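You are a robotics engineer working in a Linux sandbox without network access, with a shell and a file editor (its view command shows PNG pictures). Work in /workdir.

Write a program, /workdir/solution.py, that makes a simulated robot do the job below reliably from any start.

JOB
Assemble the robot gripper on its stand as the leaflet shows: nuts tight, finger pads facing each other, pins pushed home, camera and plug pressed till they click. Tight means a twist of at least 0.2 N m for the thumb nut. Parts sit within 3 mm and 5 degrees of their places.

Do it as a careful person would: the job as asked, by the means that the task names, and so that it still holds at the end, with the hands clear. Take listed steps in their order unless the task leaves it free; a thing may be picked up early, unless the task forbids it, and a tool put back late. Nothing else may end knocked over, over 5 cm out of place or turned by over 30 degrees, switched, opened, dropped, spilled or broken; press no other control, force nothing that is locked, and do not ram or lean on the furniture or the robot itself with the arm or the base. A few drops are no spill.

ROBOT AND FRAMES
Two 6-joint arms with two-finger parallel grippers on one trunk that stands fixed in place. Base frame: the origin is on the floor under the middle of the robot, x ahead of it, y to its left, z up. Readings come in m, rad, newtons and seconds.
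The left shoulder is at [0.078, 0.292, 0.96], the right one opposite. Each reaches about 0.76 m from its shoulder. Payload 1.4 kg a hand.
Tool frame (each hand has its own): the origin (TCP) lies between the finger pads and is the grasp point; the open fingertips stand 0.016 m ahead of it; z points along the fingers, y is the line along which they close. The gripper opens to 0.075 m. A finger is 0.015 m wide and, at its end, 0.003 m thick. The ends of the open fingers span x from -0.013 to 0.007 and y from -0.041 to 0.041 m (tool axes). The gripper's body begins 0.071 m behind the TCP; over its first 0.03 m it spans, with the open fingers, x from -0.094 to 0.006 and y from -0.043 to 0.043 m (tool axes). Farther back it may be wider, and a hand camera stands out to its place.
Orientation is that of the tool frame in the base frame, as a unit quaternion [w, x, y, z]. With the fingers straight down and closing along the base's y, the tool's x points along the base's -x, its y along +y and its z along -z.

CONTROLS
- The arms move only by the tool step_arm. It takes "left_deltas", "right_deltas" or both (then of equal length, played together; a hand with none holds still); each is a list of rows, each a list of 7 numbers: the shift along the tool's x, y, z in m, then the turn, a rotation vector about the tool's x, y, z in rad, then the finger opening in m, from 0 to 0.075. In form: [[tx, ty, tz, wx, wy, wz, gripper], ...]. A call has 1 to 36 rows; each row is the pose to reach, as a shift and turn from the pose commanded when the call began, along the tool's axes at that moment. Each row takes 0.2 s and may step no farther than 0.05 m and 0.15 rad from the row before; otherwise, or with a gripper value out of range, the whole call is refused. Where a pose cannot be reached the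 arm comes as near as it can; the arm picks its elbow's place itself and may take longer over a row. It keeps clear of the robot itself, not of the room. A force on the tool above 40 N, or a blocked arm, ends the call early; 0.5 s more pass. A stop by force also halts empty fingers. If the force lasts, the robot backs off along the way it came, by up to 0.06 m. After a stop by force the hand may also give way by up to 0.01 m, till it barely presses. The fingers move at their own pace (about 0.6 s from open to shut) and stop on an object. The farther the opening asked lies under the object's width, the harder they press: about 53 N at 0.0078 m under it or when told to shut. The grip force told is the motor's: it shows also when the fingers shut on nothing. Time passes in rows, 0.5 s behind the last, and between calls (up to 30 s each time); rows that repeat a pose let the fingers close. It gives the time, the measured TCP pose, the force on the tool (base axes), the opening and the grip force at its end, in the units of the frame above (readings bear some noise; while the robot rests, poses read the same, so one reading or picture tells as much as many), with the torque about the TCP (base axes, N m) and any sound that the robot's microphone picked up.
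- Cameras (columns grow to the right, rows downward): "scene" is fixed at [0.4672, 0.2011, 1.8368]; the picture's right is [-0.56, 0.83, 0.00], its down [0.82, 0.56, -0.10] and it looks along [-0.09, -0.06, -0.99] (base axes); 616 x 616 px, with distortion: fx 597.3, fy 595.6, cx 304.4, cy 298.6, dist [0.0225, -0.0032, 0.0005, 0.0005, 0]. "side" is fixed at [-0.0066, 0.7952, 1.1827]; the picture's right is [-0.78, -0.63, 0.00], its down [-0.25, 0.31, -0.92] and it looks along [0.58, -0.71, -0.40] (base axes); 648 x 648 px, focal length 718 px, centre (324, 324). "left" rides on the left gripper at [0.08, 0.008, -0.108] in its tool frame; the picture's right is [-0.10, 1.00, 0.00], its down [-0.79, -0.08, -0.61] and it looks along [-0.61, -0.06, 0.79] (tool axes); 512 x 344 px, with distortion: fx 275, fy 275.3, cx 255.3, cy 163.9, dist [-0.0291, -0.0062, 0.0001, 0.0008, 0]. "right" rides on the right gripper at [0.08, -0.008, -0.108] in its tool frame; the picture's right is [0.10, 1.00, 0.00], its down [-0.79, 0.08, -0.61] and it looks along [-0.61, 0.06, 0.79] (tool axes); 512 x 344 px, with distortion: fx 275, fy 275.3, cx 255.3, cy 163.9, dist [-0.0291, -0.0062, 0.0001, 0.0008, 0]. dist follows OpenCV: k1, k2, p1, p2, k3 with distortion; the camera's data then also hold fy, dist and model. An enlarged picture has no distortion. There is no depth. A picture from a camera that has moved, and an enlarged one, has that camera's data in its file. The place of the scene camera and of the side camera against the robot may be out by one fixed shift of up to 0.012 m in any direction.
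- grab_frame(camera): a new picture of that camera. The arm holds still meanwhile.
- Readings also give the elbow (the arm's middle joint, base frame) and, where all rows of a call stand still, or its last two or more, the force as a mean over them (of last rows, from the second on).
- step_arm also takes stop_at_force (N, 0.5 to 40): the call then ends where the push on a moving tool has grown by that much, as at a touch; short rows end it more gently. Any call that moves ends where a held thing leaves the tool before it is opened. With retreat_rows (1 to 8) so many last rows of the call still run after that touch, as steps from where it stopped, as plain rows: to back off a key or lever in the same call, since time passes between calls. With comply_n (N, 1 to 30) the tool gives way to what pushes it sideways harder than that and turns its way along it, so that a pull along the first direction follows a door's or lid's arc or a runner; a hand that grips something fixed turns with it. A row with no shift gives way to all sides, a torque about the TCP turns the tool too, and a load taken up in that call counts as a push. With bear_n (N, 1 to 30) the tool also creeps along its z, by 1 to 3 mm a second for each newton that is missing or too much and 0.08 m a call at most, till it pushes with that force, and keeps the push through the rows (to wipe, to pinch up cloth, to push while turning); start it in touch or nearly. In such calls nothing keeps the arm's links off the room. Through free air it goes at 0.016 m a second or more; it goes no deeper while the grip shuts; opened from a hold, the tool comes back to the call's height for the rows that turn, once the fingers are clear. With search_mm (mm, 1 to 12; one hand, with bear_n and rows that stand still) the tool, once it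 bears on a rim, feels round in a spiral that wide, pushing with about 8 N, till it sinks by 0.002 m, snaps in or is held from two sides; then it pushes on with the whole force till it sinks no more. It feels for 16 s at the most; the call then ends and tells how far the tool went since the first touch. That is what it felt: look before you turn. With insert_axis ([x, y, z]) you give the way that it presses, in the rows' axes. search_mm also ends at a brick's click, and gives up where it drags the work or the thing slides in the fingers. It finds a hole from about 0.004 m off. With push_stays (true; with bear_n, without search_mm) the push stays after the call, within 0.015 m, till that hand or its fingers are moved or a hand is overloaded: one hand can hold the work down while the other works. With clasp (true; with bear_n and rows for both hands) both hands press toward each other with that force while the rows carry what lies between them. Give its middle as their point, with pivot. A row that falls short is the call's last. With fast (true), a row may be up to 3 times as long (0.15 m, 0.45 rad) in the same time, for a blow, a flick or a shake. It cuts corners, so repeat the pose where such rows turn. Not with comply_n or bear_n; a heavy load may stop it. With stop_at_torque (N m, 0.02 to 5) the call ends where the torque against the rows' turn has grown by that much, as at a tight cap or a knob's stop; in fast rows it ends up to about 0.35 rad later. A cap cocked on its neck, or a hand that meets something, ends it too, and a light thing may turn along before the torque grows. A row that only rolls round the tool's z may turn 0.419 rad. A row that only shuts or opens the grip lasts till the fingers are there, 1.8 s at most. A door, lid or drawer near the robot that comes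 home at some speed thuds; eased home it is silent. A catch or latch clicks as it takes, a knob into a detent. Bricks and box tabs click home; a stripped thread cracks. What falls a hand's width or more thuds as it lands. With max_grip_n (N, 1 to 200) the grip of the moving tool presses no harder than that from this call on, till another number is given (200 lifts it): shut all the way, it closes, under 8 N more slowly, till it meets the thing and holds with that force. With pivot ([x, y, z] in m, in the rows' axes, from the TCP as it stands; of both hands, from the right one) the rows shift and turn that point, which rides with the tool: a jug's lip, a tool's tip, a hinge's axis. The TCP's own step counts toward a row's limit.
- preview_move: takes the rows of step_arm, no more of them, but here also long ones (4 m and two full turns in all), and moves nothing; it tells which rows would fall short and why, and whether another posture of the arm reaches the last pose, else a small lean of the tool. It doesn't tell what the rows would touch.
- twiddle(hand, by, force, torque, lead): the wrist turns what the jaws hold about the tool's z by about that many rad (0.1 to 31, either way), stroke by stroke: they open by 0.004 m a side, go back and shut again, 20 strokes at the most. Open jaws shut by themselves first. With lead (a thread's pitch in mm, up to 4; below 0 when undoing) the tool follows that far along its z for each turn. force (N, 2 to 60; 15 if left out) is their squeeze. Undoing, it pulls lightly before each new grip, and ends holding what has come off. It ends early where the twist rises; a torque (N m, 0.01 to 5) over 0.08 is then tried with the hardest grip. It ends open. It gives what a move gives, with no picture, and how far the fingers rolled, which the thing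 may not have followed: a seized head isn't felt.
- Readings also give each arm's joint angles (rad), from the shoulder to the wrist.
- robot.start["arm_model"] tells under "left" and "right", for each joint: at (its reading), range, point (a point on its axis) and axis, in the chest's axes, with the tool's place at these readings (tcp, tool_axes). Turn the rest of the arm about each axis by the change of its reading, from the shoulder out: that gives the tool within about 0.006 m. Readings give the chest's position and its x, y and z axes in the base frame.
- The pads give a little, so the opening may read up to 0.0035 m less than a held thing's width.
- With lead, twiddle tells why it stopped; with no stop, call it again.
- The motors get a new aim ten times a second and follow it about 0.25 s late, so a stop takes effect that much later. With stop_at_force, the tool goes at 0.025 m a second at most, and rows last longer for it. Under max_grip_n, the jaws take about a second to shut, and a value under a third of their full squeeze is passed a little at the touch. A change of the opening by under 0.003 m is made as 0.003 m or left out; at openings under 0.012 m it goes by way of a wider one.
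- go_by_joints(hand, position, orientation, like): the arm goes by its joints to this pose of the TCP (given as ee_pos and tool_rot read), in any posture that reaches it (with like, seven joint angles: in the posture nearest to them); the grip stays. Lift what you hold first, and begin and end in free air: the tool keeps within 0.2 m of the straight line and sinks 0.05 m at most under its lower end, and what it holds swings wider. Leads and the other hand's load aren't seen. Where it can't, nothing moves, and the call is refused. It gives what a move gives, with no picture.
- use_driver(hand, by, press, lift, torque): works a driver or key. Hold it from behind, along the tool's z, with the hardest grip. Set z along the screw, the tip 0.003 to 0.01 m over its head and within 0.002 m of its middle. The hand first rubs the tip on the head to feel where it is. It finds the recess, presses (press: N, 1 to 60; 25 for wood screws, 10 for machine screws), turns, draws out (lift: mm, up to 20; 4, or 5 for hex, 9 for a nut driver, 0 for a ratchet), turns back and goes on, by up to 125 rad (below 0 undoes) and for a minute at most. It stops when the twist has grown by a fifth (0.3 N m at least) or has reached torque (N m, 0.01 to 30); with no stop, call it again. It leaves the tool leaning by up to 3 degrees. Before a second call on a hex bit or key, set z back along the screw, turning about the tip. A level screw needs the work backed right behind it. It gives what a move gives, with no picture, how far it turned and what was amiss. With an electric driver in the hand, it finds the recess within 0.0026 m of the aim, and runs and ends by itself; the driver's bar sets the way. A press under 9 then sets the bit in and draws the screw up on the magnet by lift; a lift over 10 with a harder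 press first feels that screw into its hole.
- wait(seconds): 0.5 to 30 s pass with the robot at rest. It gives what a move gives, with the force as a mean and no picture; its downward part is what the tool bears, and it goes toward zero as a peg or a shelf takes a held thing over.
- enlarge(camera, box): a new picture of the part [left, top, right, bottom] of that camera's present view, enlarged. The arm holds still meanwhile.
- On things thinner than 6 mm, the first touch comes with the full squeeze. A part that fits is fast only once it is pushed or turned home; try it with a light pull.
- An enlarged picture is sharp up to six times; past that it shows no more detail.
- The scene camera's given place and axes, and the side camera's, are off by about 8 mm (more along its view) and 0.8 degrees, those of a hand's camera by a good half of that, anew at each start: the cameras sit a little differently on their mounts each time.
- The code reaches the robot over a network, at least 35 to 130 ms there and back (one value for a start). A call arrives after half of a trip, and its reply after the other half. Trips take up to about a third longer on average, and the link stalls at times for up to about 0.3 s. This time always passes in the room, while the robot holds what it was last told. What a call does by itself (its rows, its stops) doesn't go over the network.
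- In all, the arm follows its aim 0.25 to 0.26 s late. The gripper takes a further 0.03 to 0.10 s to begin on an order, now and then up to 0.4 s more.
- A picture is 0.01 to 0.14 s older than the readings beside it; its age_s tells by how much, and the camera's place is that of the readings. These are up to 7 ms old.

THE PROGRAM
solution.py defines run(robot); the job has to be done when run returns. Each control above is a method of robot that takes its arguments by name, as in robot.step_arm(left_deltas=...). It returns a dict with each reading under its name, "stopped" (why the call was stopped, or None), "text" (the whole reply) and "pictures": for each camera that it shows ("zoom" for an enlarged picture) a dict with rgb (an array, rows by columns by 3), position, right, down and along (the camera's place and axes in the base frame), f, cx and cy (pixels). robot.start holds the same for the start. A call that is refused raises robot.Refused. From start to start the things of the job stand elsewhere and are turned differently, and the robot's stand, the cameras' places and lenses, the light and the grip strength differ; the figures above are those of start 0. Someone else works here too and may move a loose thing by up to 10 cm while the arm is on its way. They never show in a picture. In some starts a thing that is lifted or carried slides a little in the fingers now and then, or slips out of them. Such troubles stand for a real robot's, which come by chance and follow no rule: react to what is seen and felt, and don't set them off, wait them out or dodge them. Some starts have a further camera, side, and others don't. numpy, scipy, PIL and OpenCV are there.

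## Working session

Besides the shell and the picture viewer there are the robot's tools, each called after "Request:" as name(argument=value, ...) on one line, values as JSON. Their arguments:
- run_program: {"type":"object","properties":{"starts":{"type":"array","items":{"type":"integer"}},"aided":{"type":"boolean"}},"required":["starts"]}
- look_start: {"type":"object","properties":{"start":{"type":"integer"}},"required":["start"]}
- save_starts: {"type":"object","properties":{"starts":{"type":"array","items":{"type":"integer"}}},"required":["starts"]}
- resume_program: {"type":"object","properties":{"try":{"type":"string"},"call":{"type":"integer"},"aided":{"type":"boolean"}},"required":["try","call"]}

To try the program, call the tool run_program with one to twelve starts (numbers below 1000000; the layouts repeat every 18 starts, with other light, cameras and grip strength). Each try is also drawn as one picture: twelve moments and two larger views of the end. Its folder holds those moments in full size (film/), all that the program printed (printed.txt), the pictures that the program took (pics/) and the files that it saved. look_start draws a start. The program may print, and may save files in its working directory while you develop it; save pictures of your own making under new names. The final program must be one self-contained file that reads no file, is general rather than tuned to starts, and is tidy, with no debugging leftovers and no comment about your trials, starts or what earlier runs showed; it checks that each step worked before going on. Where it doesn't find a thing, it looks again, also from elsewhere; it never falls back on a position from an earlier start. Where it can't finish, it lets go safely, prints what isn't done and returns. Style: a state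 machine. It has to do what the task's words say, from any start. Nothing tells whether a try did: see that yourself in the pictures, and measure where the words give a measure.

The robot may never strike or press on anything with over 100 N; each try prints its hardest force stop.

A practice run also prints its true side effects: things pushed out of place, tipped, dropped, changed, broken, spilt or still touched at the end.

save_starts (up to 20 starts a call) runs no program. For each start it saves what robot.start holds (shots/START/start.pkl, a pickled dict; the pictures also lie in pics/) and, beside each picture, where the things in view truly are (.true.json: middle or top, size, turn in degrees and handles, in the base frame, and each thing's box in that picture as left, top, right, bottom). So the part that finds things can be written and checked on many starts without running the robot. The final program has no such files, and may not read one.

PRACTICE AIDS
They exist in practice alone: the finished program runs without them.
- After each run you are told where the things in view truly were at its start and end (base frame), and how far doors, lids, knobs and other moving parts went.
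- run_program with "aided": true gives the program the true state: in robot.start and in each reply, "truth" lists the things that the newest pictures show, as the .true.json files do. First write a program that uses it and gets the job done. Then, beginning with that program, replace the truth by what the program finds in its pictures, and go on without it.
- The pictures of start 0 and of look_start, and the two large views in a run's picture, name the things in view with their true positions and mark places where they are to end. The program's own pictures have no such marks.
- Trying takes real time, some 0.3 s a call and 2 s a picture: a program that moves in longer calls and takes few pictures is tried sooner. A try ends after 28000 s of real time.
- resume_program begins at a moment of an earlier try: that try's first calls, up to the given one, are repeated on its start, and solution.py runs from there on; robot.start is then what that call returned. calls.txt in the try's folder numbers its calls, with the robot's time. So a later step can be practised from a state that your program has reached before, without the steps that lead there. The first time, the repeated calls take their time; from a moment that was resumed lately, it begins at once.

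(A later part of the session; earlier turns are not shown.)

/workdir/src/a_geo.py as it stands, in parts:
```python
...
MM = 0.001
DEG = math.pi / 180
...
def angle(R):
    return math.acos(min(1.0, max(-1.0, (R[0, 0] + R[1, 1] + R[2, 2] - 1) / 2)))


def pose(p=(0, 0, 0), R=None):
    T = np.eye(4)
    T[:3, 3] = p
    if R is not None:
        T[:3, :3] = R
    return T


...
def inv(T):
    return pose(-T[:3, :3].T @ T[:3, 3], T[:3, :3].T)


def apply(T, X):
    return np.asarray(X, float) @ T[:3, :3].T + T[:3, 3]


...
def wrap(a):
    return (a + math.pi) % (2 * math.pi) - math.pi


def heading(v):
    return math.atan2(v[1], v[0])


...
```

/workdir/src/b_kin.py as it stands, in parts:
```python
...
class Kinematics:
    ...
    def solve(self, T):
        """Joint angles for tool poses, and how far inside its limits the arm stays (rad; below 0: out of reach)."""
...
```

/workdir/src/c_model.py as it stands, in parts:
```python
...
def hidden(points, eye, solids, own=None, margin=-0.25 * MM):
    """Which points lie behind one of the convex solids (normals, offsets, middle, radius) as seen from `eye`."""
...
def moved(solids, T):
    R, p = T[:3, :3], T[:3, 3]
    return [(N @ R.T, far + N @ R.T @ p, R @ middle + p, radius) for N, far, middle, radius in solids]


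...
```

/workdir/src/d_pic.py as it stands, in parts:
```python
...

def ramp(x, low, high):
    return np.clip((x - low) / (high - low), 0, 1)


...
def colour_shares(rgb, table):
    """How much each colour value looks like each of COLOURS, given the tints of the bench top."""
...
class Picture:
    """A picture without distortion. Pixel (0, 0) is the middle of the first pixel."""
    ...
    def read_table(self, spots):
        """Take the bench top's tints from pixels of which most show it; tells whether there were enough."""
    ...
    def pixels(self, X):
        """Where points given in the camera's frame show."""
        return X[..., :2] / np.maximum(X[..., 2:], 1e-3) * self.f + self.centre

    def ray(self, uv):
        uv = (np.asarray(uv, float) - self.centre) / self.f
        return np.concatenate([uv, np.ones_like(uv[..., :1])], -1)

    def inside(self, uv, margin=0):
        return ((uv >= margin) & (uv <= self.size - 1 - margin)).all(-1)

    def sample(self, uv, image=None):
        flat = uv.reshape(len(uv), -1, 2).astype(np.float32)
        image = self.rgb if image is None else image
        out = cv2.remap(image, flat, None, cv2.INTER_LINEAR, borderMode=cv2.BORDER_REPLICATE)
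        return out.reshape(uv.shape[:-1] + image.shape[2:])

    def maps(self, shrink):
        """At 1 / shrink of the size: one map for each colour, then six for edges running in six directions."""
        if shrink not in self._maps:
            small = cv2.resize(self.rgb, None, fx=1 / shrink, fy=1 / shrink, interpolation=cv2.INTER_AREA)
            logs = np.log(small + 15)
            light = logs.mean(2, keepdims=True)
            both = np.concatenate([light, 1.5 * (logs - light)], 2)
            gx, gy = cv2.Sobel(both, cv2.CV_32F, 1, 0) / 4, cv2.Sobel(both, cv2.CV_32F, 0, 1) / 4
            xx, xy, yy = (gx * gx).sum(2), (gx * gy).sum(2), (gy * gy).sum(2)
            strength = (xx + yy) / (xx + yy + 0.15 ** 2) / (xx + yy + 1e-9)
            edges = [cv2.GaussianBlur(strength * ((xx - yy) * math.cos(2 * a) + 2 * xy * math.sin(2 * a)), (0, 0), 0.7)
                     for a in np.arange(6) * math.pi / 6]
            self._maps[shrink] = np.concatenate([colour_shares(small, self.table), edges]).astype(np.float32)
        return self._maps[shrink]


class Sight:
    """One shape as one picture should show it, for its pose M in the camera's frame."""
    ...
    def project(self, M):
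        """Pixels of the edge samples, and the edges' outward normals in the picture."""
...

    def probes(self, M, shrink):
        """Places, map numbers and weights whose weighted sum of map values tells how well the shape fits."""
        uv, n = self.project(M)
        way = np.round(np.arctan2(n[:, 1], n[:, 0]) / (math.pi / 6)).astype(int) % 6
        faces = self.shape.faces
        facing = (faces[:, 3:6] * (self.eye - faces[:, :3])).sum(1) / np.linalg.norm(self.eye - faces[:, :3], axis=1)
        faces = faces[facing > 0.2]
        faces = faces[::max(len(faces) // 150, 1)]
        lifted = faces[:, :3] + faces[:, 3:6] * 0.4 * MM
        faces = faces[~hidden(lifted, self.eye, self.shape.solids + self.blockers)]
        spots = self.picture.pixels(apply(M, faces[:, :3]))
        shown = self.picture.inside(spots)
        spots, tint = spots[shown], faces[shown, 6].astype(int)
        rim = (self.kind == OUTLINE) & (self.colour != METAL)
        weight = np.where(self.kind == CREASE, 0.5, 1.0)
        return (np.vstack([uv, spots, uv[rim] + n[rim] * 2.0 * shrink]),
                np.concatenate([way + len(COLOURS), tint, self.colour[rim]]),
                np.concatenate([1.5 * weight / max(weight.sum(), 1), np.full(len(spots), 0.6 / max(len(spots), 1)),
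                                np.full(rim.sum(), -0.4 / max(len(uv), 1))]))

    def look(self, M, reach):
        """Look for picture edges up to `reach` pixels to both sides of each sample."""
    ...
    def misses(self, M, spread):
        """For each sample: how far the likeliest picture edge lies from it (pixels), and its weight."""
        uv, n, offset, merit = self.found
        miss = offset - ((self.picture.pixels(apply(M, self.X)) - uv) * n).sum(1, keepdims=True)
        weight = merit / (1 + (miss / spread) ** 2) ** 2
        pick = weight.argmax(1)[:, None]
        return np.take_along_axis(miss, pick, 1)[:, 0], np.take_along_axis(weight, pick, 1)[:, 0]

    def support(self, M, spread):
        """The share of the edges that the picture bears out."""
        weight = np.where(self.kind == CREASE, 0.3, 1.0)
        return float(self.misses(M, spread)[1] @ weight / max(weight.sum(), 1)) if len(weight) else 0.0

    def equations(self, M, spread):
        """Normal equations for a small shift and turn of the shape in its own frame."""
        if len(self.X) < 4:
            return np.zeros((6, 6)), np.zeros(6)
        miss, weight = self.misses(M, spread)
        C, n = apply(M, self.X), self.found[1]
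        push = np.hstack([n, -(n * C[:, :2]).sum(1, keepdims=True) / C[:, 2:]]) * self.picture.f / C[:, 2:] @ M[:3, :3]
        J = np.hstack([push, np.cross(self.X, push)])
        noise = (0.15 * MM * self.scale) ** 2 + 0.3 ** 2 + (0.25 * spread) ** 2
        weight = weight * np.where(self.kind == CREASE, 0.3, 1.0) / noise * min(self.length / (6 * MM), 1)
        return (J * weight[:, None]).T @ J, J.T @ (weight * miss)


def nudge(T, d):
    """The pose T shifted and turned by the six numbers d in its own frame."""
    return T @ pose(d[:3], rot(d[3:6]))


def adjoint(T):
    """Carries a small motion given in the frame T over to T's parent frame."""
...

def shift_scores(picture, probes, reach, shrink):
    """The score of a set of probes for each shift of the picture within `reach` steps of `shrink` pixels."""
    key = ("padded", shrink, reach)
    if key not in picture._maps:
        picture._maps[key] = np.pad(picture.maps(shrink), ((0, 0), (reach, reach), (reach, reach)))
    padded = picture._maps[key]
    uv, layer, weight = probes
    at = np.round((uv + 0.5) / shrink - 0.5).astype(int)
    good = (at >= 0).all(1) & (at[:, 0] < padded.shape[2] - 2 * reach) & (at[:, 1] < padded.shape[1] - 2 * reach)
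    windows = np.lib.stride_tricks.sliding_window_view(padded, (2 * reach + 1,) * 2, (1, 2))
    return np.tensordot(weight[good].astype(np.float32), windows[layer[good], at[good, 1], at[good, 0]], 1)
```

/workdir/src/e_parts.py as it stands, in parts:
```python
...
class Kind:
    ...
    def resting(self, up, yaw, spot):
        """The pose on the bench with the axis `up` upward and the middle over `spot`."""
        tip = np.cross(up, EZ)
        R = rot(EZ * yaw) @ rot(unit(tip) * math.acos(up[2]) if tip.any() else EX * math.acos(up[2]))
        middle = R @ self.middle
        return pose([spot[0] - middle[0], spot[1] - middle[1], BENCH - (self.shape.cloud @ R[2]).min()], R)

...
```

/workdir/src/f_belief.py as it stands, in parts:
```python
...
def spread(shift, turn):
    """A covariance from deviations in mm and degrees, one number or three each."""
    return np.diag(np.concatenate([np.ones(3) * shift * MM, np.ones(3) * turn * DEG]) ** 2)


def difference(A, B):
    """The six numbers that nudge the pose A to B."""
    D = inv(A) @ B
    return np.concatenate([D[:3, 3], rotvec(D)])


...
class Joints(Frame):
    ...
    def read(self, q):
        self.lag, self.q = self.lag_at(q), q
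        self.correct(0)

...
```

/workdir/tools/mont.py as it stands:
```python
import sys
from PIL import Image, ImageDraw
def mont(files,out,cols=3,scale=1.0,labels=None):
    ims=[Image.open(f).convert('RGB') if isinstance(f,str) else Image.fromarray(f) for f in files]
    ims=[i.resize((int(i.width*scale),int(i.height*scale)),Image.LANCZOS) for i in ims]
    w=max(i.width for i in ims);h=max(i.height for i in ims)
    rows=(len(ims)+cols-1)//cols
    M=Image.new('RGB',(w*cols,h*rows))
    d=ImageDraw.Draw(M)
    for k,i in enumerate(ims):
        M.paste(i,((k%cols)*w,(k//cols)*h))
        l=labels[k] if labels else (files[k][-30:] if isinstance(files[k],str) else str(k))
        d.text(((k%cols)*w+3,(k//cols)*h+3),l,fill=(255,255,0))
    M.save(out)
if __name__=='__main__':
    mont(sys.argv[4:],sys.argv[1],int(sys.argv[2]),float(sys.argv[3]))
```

```bash
cd /workdir; python3 - <<'E'
s=open('src/d_pic.py').read()
i=s.index('def shift_scores')
s=s[:i]+'''def shift_scores(picture, probes, reach, shrink):
    """The score of a set of probes for each shift of the picture within `reach` steps of `shrink` pixels."""
    maps = picture.maps(shrink)
    uv, layer, weight = probes
    at = np.round((uv + 0.5) / shrink - 0.5).astype(int) + BORDER - reach
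    good = (at >= 0).all(1) & (at[:, 0] < maps.shape[2] - 2 * reach) & (at[:, 1] < maps.shape[1] - 2 * reach)
    windows = np.lib.stride_tricks.sliding_window_view(maps, (2 * reach + 1,) * 2, (1, 2))
    return np.tensordot(weight[good].astype(np.float32), windows[layer[good], at[good, 1], at[good, 0]], 1)
'''
s=s.replace("self._maps[shrink] = np.concatenate([colour_shares(small, self.table), edges]).astype(np.float32)",
"maps = np.concatenate([colour_shares(small, self.table), edges]).astype(np.float32)\n            self._maps[shrink] = np.pad(maps, ((0, 0), (BORDER, BORDER), (BORDER, BORDER)))")
s=s.replace("def ramp(x, low, high):","BORDER = 30\n\n\ndef ramp(x, low, high):")
s=s.replace('''"""At 1 / shrink of the size: one map for each colour, then six for edges running in six directions."""''','''"""At 1 / shrink of the size, with a border: a map for each colour, then for edges in six directions."""''')
s=s.replace('''        faces = self.shape.faces
        facing = (faces[:, 3:6] * (self.eye - faces[:, :3])).sum(1) / np.linalg.norm(self.eye - faces[:, :3], axis=1)
        faces = faces[facing > 0.2]
        faces = faces[::max(len(faces) // 150, 1)]
        lifted = faces[:, :3] + faces[:, 3:6] * 0.4 * MM
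        faces = faces[~hidden(lifted, self.eye, self.shape.solids + self.blockers)]
        spots = self.picture.pixels(apply(M, faces[:, :3]))
        shown = self.picture.inside(spots)
        spots, tint = spots[shown], faces[shown, 6].astype(int)
''','''        spots, tint = self.paint(M)
''')
s=s.replace('''    def probes(self, M, shrink):''','''    def paint(self, M):
        """Pixels on the faces that show, and the colours that they should have."""
        faces = self.shape.faces
        view = self.eye - faces[:, :3]
        faces = faces[(faces[:, 3:6] * view).sum(1) > 0.2 * np.linalg.norm(view, axis=1)]
        faces = faces[::max(len(faces) // 150, 1)]
        faces = faces[~hidden(faces[:, :3] + faces[:, 3:6] * 0.4 * MM, self.eye, self.shape.solids + self.blockers)]
        spots = self.picture.pixels(apply(M, faces[:, :3]))
        shown = self.picture.inside(spots)
        return spots[shown], faces[shown, 6].astype(int)

    def likeness(self, M):
        """How well the colours fit, each colour that shows counting about alike."""
        spots, tint = self.paint(M)
        if not len(spots):
            return 0.0
        share = colour_shares(self.picture.sample(spots[:, None])[:, 0], self.picture.table)[tint, np.arange(len(tint))]
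        weight = 1 / np.sqrt(np.bincount(tint)[tint] + 4) * np.where(tint == METAL, 0.5, 1)
        return float(share @ weight / weight.sum())

    def motion(self, M):
        """For each sample: how its two pixel numbers change with a small shift and turn of the shape."""
        C = apply(M, self.X)
        rows = np.concatenate([np.broadcast_to(np.eye(2), (len(C), 2, 2)), -C[:, :2, None] / C[:, 2:, None]], 2)
        push = rows * self.picture.f / C[:, 2:, None] @ M[:3, :3]
        return np.concatenate([push, np.cross(self.X[:, None], push)], 2)

    def probes(self, M, shrink):''')
s=s.replace('''        C, n = apply(M, self.X), self.found[1]
        push = np.hstack([n, -(n * C[:, :2]).sum(1, keepdims=True) / C[:, 2:]]) * self.picture.f / C[:, 2:] @ M[:3, :3]
        J = np.hstack([push, np.cross(self.X, push)])
''','''        J = (self.found[1][:, :, None] * self.motion(M)).sum(1)
''')
s=s.replace("spread","width")
open('src/d_pic.py','w').write(s)
E
cat > src/g_fit.py <<'E'


# ---------------------------------------------------------------- fitting a shape to a picture

def coarseness(radius, reach=0):
    """How far to shrink a picture to look for a thing of this radius within this reach (pixels)."""
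    need = max(radius / 20, reach / BORDER)
    return next((shrink for shrink in (1, 2, 3, 4, 6, 8, 12) if shrink >= need), 16)


def slide(picture, shape, M, S, blockers, shrink):
    """The best score that sliding the shape over the picture finds, given the covariance S of M, and its pose."""
    sight = Sight(picture, shape, M, blockers, 1.5 * shrink)
    if len(sight.X) < 8:
        return 0.0, M
    A = sight.motion(M).mean(0)
    C = A @ S @ A.T + np.eye(2) * shrink ** 2 / 4
    reach = int(min(3 * math.sqrt(np.linalg.eigvalsh(C)[1]) / shrink + 1, BORDER))
    shifts = np.stack(np.meshgrid(*[np.arange(-reach, reach + 1) * shrink] * 2), -1)
    scores = shift_scores(picture, sight.probes(M, shrink), reach, shrink)
    scores = scores - 0.025 * (shifts @ np.linalg.inv(C) * shifts).sum(-1)
    best = np.unravel_index(scores.argmax(), scores.shape)
    return float(scores[best]), nudge(M, S @ A.T @ np.linalg.solve(C, shifts[best]))


class Fit:
    """A shape fitted to a picture, from its expected pose M in the camera's frame and the covariance S of that.

    `support` is the share of its edges that were found, `likeness` tells how well its colours fit, `shown` is the
    length of the edges that should show (m) and `surprise` the squared distance from M in deviations.
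    """

    def __init__(self, picture, shape, M, S, blockers=(), begin=None):
        self.picture, self.M = picture, M if begin is None else begin
        self.support = self.likeness = self.surprise = self.score = 0.0
        self.H, self.g = np.zeros((6, 6)), np.zeros(6)
        S = S + spread(0.02, 0.02)
        sight = self.sight = Sight(picture, shape, self.M, blockers)
        self.shown = len(sight.X) * sight.length
        if len(sight.X) < 10:
            self.shown = 0.0
            return
        radius = np.linalg.norm(np.ptp(sight.X, axis=0)) / 2
        finest = max(1.2, 0.3 * MM * sight.scale)
        width = 2.0 * coarseness(radius * sight.scale)
        if begin is None:
            B = sight.motion(M)
            wobble = math.sqrt(((B @ S) * B).sum() / len(B))
            if wobble > 2 * finest:
                self.M = self._rough(shape, S, blockers, B, coarseness(radius * sight.scale, 2 * wobble))
            width = min(width, 1.5 * wobble)
        prior = np.linalg.inv(S)
        while True:
            width = max(width, finest)
            sight = self.sight = Sight(picture, shape, self.M, blockers)
            sight.look(self.M, 2.5 * width)
            for _ in range(3):
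                H, g = sight.equations(self.M, width)
                self.M = nudge(self.M, np.linalg.solve(H + prior, g - prior @ difference(M, self.M)))
            if width == finest:
                break
            width /= 2
        H, g = sight.equations(self.M, width)
        self.H, self.g = self._tempered(H, g, radius)
        self.support, self.likeness = sight.support(self.M, 1.3 * width), sight.likeness(self.M)
        self.shown = len(sight.X) * sight.length
        self.surprise = float(difference(M, self.M) @ np.linalg.solve(S + self.bias, difference(M, self.M)))
        self.score = self.support + 0.5 * self.likeness

    def _rough(self, shape, S, blockers, B, shrink):
        """Slide the shape over the picture, for several values of its most doubtful other motion."""
        A = B.mean(0)
        rest = S - S @ A.T @ np.linalg.solve(A @ S @ A.T + np.eye(2), A @ S)
        sizes, ways = np.linalg.eig(rest @ np.einsum("nij,nik->jk", B, B) / len(B))
        way, size = ways[:, sizes.real.argmax()].real, math.sqrt(max(sizes.real.max(), 1e-9))
        way = way * size / math.sqrt(((B @ way) ** 2).sum() / len(B))
        count = min(int(size / shrink + 0.3), 5)
        tries = []
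        for k in np.linspace(-2, 2, 2 * count + 1) if count else [0]:
            score, M = slide(self.picture, shape, nudge(self.M, k * way), S, blockers, shrink)
            tries.append((score - 0.025 * k * k, M))
        return max(tries, key=lambda entry: entry[0])[1]

    def _tempered(self, H, g, radius):
        """Edges are never seen quite where they are, however many samples agree."""
        blur = 0.06 * MM + 0.15 / self.sight.scale
        middle = self.sight.X.mean(0)
        view = middle - self.sight.eye
        bias = np.zeros((6, 6))
        bias[:3, :3] = np.eye(3) * blur ** 2 + np.outer(view, view) * ((blur / radius) ** 2 + 0.001 ** 2)
        bias[3:, 3:] = np.eye(3) * ((1.5 * blur / radius) ** 2 + 0.001 ** 2)
        A = adjoint(pose(middle))
        self.bias = A @ bias @ A.T
        soften = np.linalg.inv(np.eye(6) + H @ self.bias)
        return soften @ H, soften @ g


def at_rest(kind, T, shift, turn, rise=0.2, tilt=0.3):
    """The covariance of a pose T that is doubtful along the bench (mm, degrees) and far less so out of it."""
    A = adjoint(inv(T) @ pose(apply(T, kind.middle)))
    return A @ spread([shift, shift, rise], [tilt, tilt, turn]) @ A.T


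def hunt(picture, camera, kind, spot, reach, rests, blockers):
    """The best fit of a resting thing of this kind within about `reach` mm of a spot; `camera` is the camera's pose."""
    shrink = coarseness(kind.radius * picture.f / np.linalg.norm(camera[:3, 3] - [*spot[:2], BENCH]) * 1.2)
    tries = []
    for up in rests:
        upright = abs(up[2]) == 1
        count = 1 if upright and kind.spin == 0 else 30 // (kind.spin if upright else 1)
        for yaw in np.arange(count) * 12 * DEG:
            T = kind.resting(up, yaw, spot)
            score, M = slide(picture, kind.shape, inv(camera) @ T, at_rest(kind, T, reach / 2, 0.1), blockers, shrink)
            tries.append((score, up, camera @ M))
    tries.sort(key=lambda entry: -entry[0])
    fits, tried = [], []
    for score, up, T in tries:
        if len(fits) < 4 and score > 0.7 * tries[0][0] > 0 and all(angle(inv(T) @ other) > 20 * DEG for other in tried):
            tried.append(T)
            turn = T[:3, :3] @ kind.resting(up, 0, spot)[:3, :3].T
            T = kind.resting(up, heading(turn[:, 0]), apply(T, kind.middle))
            fits.append(Fit(picture, kind.shape, inv(camera) @ T, at_rest(kind, T, 6, 12), blockers, inv(camera) @ T))
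    return max(fits, key=lambda fit: fit.score, default=None)


def likely_spots(picture, camera, kind, allowed, count):
    """Spots on the bench where something of this kind's size and colour stands out; `allowed` filters them."""
    scale = picture.f / max((camera[2, 3] - BENCH) / max(-camera[2, 2], 0.5), 0.05)
    size = np.sort(kind.size)[1] * scale * (0.3 if kind.radius > 0.05 else 0.25)
    maps = picture.maps(1)[:, BORDER:-BORDER, BORDER:-BORDER]
    vivid = TABLE < kind.colour < WHITE
    mixed = (1 - maps[TABLE]) * (0.4 if vivid else 1) + maps[kind.colour] * (1 if vivid else 0.3)
    response = cv2.GaussianBlur(mixed, (0, 0), size) - cv2.GaussianBlur(mixed, (0, 0), 2.5 * size)
    response *= cv2.GaussianBlur(maps[TABLE], (0, 0), 0.025 * scale) > 0.2
    peaks = (response == cv2.dilate(response, np.ones((2 * int(2 * size) + 3,) * 2))) & (response > 0.04)
    uv = np.argwhere(peaks)[np.argsort(-response[peaks]), ::-1]
    rays = picture.ray(uv) @ camera[:3, :3].T
    rays = rays[rays[:, 2] < -0.2]
    height = apply(kind.resting(kind.rests[0], 0, (0, 0)), kind.middle)[2]
    spots = camera[:3, 3] + rays * (height - camera[2, 3]) / rays[:, 2:]
    return [spot for spot in spots if allowed(spot)][:count]
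E
cat > tools/dev.py <<'E'
import pickle,sys,time,json,glob
sys.path.insert(0,'/workdir/tools')
from mont import mont
for _f in sorted(glob.glob('/workdir/src/[a-y]_*.py')): exec(compile(open(_f).read(),_f,'exec'))
np.set_printoptions(precision=3,suppress=True,linewidth=200)
def draw(pic,fits,scale=1,gamma=0.7):
    im=cv2.resize((255*(pic.raw/255.)**gamma).astype(np.uint8),None,fx=scale,fy=scale,interpolation=cv2.INTER_CUBIC)
    for f in fits:
        s,M=f.sight,f.M
        if not len(s.X): continue
        uv,n=s.project(M)
        w=s.misses(M,1.5)[1] if s.found is not None else np.ones(len(uv))
        for p,ww,k in zip(uv,w,s.kind):
            q=np.round((p+0.5)*scale-0.5).astype(int)
            if 0<=q[0]<im.shape[1]-1 and 0<=q[1]<im.shape[0]-1:
                im[q[1]:q[1]+2,q[0]:q[0]+2]=((0,255,0) if k!=CREASE else (0,255,255)) if ww>0.3 else (255,0,255)
    return im
class Fake:
    """scene camera from stored tiles"""
    def __init__(s,n):
        s.start,s.z=pickle.load(open(f'/workdir/data/s{n}.pkl','rb'));s.full=s.z[0][3];s.count=0
        s.f=s.full['f']*4;s.c=np.array([s.full['cx'],s.full['cy']])*4+100;s.m=np.zeros((2664,2664,3),np.uint8)
        for e in s.z:
            if e[1]=='tile':
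                p=e[3];k=s.f/p['f'];A=np.array([[k,0,s.c[0]-.5-k*(p['cx']-.5)],[0,k,s.c[1]-.5-k*(p['cy']-.5)]])
                cv2.warpAffine(cv2.copyMakeBorder(p['rgb'],6,6,6,6,cv2.BORDER_REPLICATE),A-np.array([[0,0,6*k],[0,0,6*k]]),(2664,2664),s.t(),cv2.INTER_CUBIC)
                w=cv2.warpAffine(np.full((628,628),255,np.uint8),A-np.array([[0,0,6*k],[0,0,6*k]]),(2664,2664))
                w2=cv2.warpAffine(np.full((616,616),255,np.uint8),A,(2664,2664))
                mk=((w==255)&(s.m.max(2)==0))|(w2==255);s.m[mk]=s._t[mk]
    def t(s):
        s._t=np.zeros_like(s.m);return s._t
    def grab_frame(s,camera): return {'pictures':{camera:s.full}}
    def enlarge(s,camera,box):
        s.count+=1
        k=616/(box[2]-box[0])/4;c=(np.array([s.full['cx'],s.full['cy']])-box[:2])*k*4
        A=np.array([[k,0,c[0]-.5-k*(s.c[0]-.5)],[0,k,c[1]-.5-k*(s.c[1]-.5)]])
        p={kk:s.full[kk] for kk in('position','right','down','along')};p.update(f=s.f*k,cx=c[0],cy=c[1],rgb=cv2.warpAffine(s.m,A,(616,616),flags=cv2.INTER_CUBIC))
        return {'pictures':{'zoom':p}}
def truth(n):
    T=[]
    for f in glob.glob(f'/workdir/shots/{n%18}/pics/*.true.json'):
        j=json.load(open(f));j=j if isinstance(j,list) else j.get('things',j)
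        for t in j:
            if not any(t['name']==u['name'] and np.allclose(t['centre'],u['centre'],atol=.003) for u in T): T.append(t)
    return T
E
cat > tools/t_find.py <<'E'
exec(open('tools/dev.py').read())
for n in map(int,sys.argv[1:]):
    R=Fake(n);t0=time.time();p=Picture(R.full);C=p.told
    g=np.stack(np.meshgrid(np.arange(.33,.6,.01),np.arange(-.25,.25,.01),[BENCH]),-1).reshape(-1,3)
    p.read_table(p.pixels(apply(inv(C),g)));tr=truth(n);found=[];zs=[]
    for kind in [STAND]+PARTS:
        def allowed(s): return min(np.hypot(s[0]-.06,abs(s[1])-.3),9)<0.75 and s[0]>0.1 and not any((np.abs(apply(inv(T),s)-k.middle)[:2]<k.size[:2]/2*(0.9 if k is not BRACKET else 0.7)).all() and k.radius>0.05 or np.linalg.norm((apply(T,k.middle)-s)[:2])<0.012 for k,T in found)
        out=[]
        for spot in likely_spots(p,C,kind,allowed,6+3*kind.count):
            uv=p.pixels(apply(inv(C),spot));h=int(p.f*0.13);uv=np.clip(uv,h,616-h).astype(int)
            z=Picture(R.enlarge('scene',[*(uv-h),*(uv+h)])['pictures']['zoom']);z.table=p.table
            f=hunt(z,C,kind,spot,max(kind.radius/MM*0.6,15),kind.rests,[s for k,T in found for s in moved(k.shape.solids,inv(C)@T)])
            if f is None: continue
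            T=C@f.M;m=apply(T,kind.middle);d=min([(np.linalg.norm((m-t['centre'])[:2]),t['yaw']) for t in tr if t['name']==kind.name] or [(1,0)])
            if any(np.linalg.norm(m-o[1])<0.015 and o[0].score>=f.score for o in out): continue
            out=[o for o in out if np.linalg.norm(m-o[1])>=0.015]+[(f,m,T,d)]
        out.sort(key=lambda o:-o[0].score)
        print(n,kind.name[:8],' | '.join(f'{"*" if d[0]<0.04 else ""}{f.support:.2f} {f.likeness:.2f}'+(f' y{wrap(heading(T[:3,0])-d[1]*DEG)/DEG:.0f}' if d[0]<0.04 and kind.spin else '')+(f' {m[:2]} {heading(T[:3,0])/DEG:.0f}' if kind is STAND and f.support>0.5 else '') for f,m,T,d in out[:kind.count+2]))
        found+=[(kind,o[2]) for o in out[:kind.count]];zs+=[o[0] for o in out[:kind.count]]
    print('t',time.time()-t0,R.count)
mont([draw(f.picture,[f])[int(max(c[1]-150,0)):,int(max(c[0]-150,0)):][:300,:300] for f in zs for c in[f.sight.project(f.M)[0].mean(0)]],'v/a.png',4)
E
export OMP_NUM_THREADS=1 OPENBLAS_NUM_THREADS=1; python3 tools/t_find.py 3
```

```text
3 stand 0.44 0.91 | 0.17 0.77 | 0.09 0.74
3 camera b *0.73 0.71 y1 | 0.05 0.22 | 0.11 0.00
3 gripper  *0.66 0.99 y0 | 0.21 0.88 | 0.13 0.83
3 spacer p *0.56 0.99 y180 | 0.41 0.89 | 0.41 0.89
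3 wrist ca *0.52 0.93 y-0 | 0.24 0.65 | 0.17 0.76
3 lock pin *0.78 0.96 y0 | *0.72 0.92 y0 | 0.26 0.36 | 0.32 0.23
3 thumb nu *0.67 1.00 | *0.58 0.60 | 0.17 0.55 | 0.12 0.48
3 link plu *0.65 0.67 | 0.41 0.26 | 0.39 0.22
3 padded f *0.51 0.95 y0 | *0.52 0.87 y-2 | 0.53 0.44 | 0.56 0.39
t 14.747776746749878 90
```

```bash
cd /workdir; ls; wc -l src/* tools/*; cat src/a_geo.py src/b_kin.py
```

```text
data
pics
runs
shots
solution.py
src
start0
tools
v
   73 src/a_geo.py
   66 src/b_kin.py
  156 src/c_model.py
  245 src/d_pic.py
  117 src/e_parts.py
  139 src/f_belief.py
  141 src/g_fit.py
   72 tools/ba.py
   39 tools/ba5.py
   31 tools/cal1.py
   43 tools/cal2.py
   34 tools/cal3.py
   26 tools/carve.py
   45 tools/dev.py
   60 tools/dims0.py
   42 tools/e1.py
   45 tools/e2.py
   23 tools/e3.py
   35 tools/e4.py
   15 tools/explore_base.py
   24 tools/fing.py
   69 tools/fing2.py
   16 tools/lay.py
   16 tools/mont.py
    6 tools/show_z.py
    8 tools/t_col.py
    8 tools/t_col2.py
   21 tools/t_find.py
   17 tools/t_kin.py
   11 tools/t_kin2.py
   13 tools/t_over.py
 1656 total
import math

import cv2
import numpy as np
from scipy.spatial.transform import Rotation

MM = 0.001
DEG = math.pi / 180
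EX, EY, EZ = np.eye(3)


# ---------------------------------------------------------------- poses (4 x 4 matrices)

def unit(v):
    v = np.asarray(v, float)
    return v / (np.linalg.norm(v) + 1e-12)


def rot(v):
    return cv2.Rodrigues(np.asarray(v, float).reshape(3, 1))[0]


def rotvec(R):
    return Rotation.from_matrix(R[:3, :3]).as_rotvec()


def angle(R):
    return math.acos(min(1.0, max(-1.0, (R[0, 0] + R[1, 1] + R[2, 2] - 1) / 2)))


def pose(p=(0, 0, 0), R=None):
    T = np.eye(4)
    T[:3, 3] = p
    if R is not None:
        T[:3, :3] = R
    return T


def turned(v, about=(0, 0, 0)):
    """The motion that turns by the rotation vector v about a point."""
    R = rot(v)
    return pose(np.asarray(about, float) - R @ np.asarray(about, float), R)


def inv(T):
    return pose(-T[:3, :3].T @ T[:3, 3], T[:3, :3].T)


def apply(T, X):
    return np.asarray(X, float) @ T[:3, :3].T + T[:3, 3]


def between(A, B, s):
    """The pose a share s of the way from A to B."""
    return pose(A[:3, 3] + s * (B[:3, 3] - A[:3, 3]), A[:3, :3] @ rot(s * rotvec(A[:3, :3].T @ B[:3, :3])))


def wrap(a):
    return (a + math.pi) % (2 * math.pi) - math.pi


def heading(v):
    return math.atan2(v[1], v[0])


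def quat(T):
    x, y, z, w = Rotation.from_matrix(T[:3, :3]).as_quat()
    return [float(w), float(x), float(y), float(z)]


def hand_down(yaw, lean=(0, 0)):
    """Tool axes with the fingers down and the camera trailing the heading `yaw`, then leant by a level rotation vector."""
    return rot([lean[0], lean[1], 0]) @ rot(EZ * yaw) @ np.diag([-1.0, 1.0, -1.0])


# ---------------------------------------------------------------- kinematics

class Kinematics:
    """Closed-form kinematics of one arm, with its sizes taken from the robot's arm model."""

    JOINTS = [0, 1, 3, 4, 5, 6]

    def __init__(self, model, chest):
        P = np.array(model["point"]) + chest
        A = np.array(model["axis"])
        at = np.array(model["at"])
        tool = np.array(model["tool_axes"]).T
        self.range = np.array(model["range"])[self.JOINTS]
        self.foot = P[0]
        self.side = float(np.sign(A[0][2]))
        self.shoulder = (np.hypot(*(P[1] - P[0])[:2]), P[1][2])
        self.upper = np.linalg.norm(P[3] - P[1])
        self.fore = np.linalg.norm(P[4] - P[3])
        out = np.array([math.cos(self.side * at[0]), math.sin(self.side * at[0]), 0])
        self.crook = at[1] + at[3] - math.atan2((P[4] - P[3]) @ out, (P[4] - P[3])[2])
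        wrist = P[5] + A[5] * ((P[6] - P[5]) @ A[5])
        self.link = np.linalg.norm(wrist - P[4])
        self.reach = tool.T @ (np.array(model["tcp"]) + chest - wrist)

    def frames(self, q):
        """Shoulder, elbow, wrist pitch point, wrist centre and tool pose for six joint angles."""
        az = self.side * q[0]
        out = np.array([math.cos(az), math.sin(az), 0])
        across = np.array([-out[1], out[0], 0])

        def way(a):
            return out * math.sin(a) + EZ * math.cos(a)

        shoulder = np.array([*self.foot[:2], self.shoulder[1]]) + out * self.shoulder[0]
        elbow = shoulder + self.upper * way(q[1])
        pitch = elbow + self.fore * way(q[1] + q[2] - self.crook)
        total = q[1] + q[2] + q[3]
        wrist = pitch + self.link * way(total)
        x = way(total + math.pi / 2)
        z = way(total) * math.sin(q[4]) + self.side * across * math.cos(q[4])
        y = np.cross(z, x)
        c, s = math.cos(self.side * q[5]), math.sin(self.side * q[5])
        R = np.stack([c * x + s * y, c * y - s * x, z], 1)
        return shoulder, elbow, pitch, wrist, pose(wrist + R @ self.reach, R)

    def solve(self, T):
        """Joint angles for tool poses, and how far inside its limits the arm stays (rad; below 0: out of reach)."""
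        R = T[..., :3, :3]
        wrist = T[..., :3, 3] - R @ self.reach - [*self.foot[:2], self.shoulder[1]]
        az = np.arctan2(wrist[..., 1], wrist[..., 0])
        c, s = np.cos(az), np.sin(az)
        total = np.arctan2(R[..., 0, 2] * c + R[..., 1, 2] * s, R[..., 2, 2]) % (2 * math.pi)
        q4 = np.arccos(np.clip(self.side * (R[..., 1, 2] * c - R[..., 0, 2] * s), -1, 1))
        r = np.hypot(wrist[..., 0], wrist[..., 1]) - self.shoulder[0] - self.link * np.sin(total)
        h = wrist[..., 2] - self.link * np.cos(total)
        k = (r * r + h * h - self.upper ** 2 - self.fore ** 2) / (2 * self.upper * self.fore)
        bend = np.arccos(np.clip(k, -1, 1))
        q1 = np.arctan2(r, h) - np.arctan2(self.fore * np.sin(bend), self.upper + self.fore * np.cos(bend))
        q2 = bend + self.crook
        x = np.stack([c * np.cos(total), s * np.cos(total), -np.sin(total)], -1)
        q5 = self.side * np.arctan2(-(x * R[..., 1]).sum(-1), (x * R[..., 0]).sum(-1))
        q = np.stack([self.side * az, q1, q2, total - q1 - q2, q4, q5], -1)
        room = np.minimum(q - self.range[:, 0], self.range[:, 1] - q).min(-1)
        return q, np.minimum(room, np.where(k < 1, bend - 0.2, 0.8 - k))
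```

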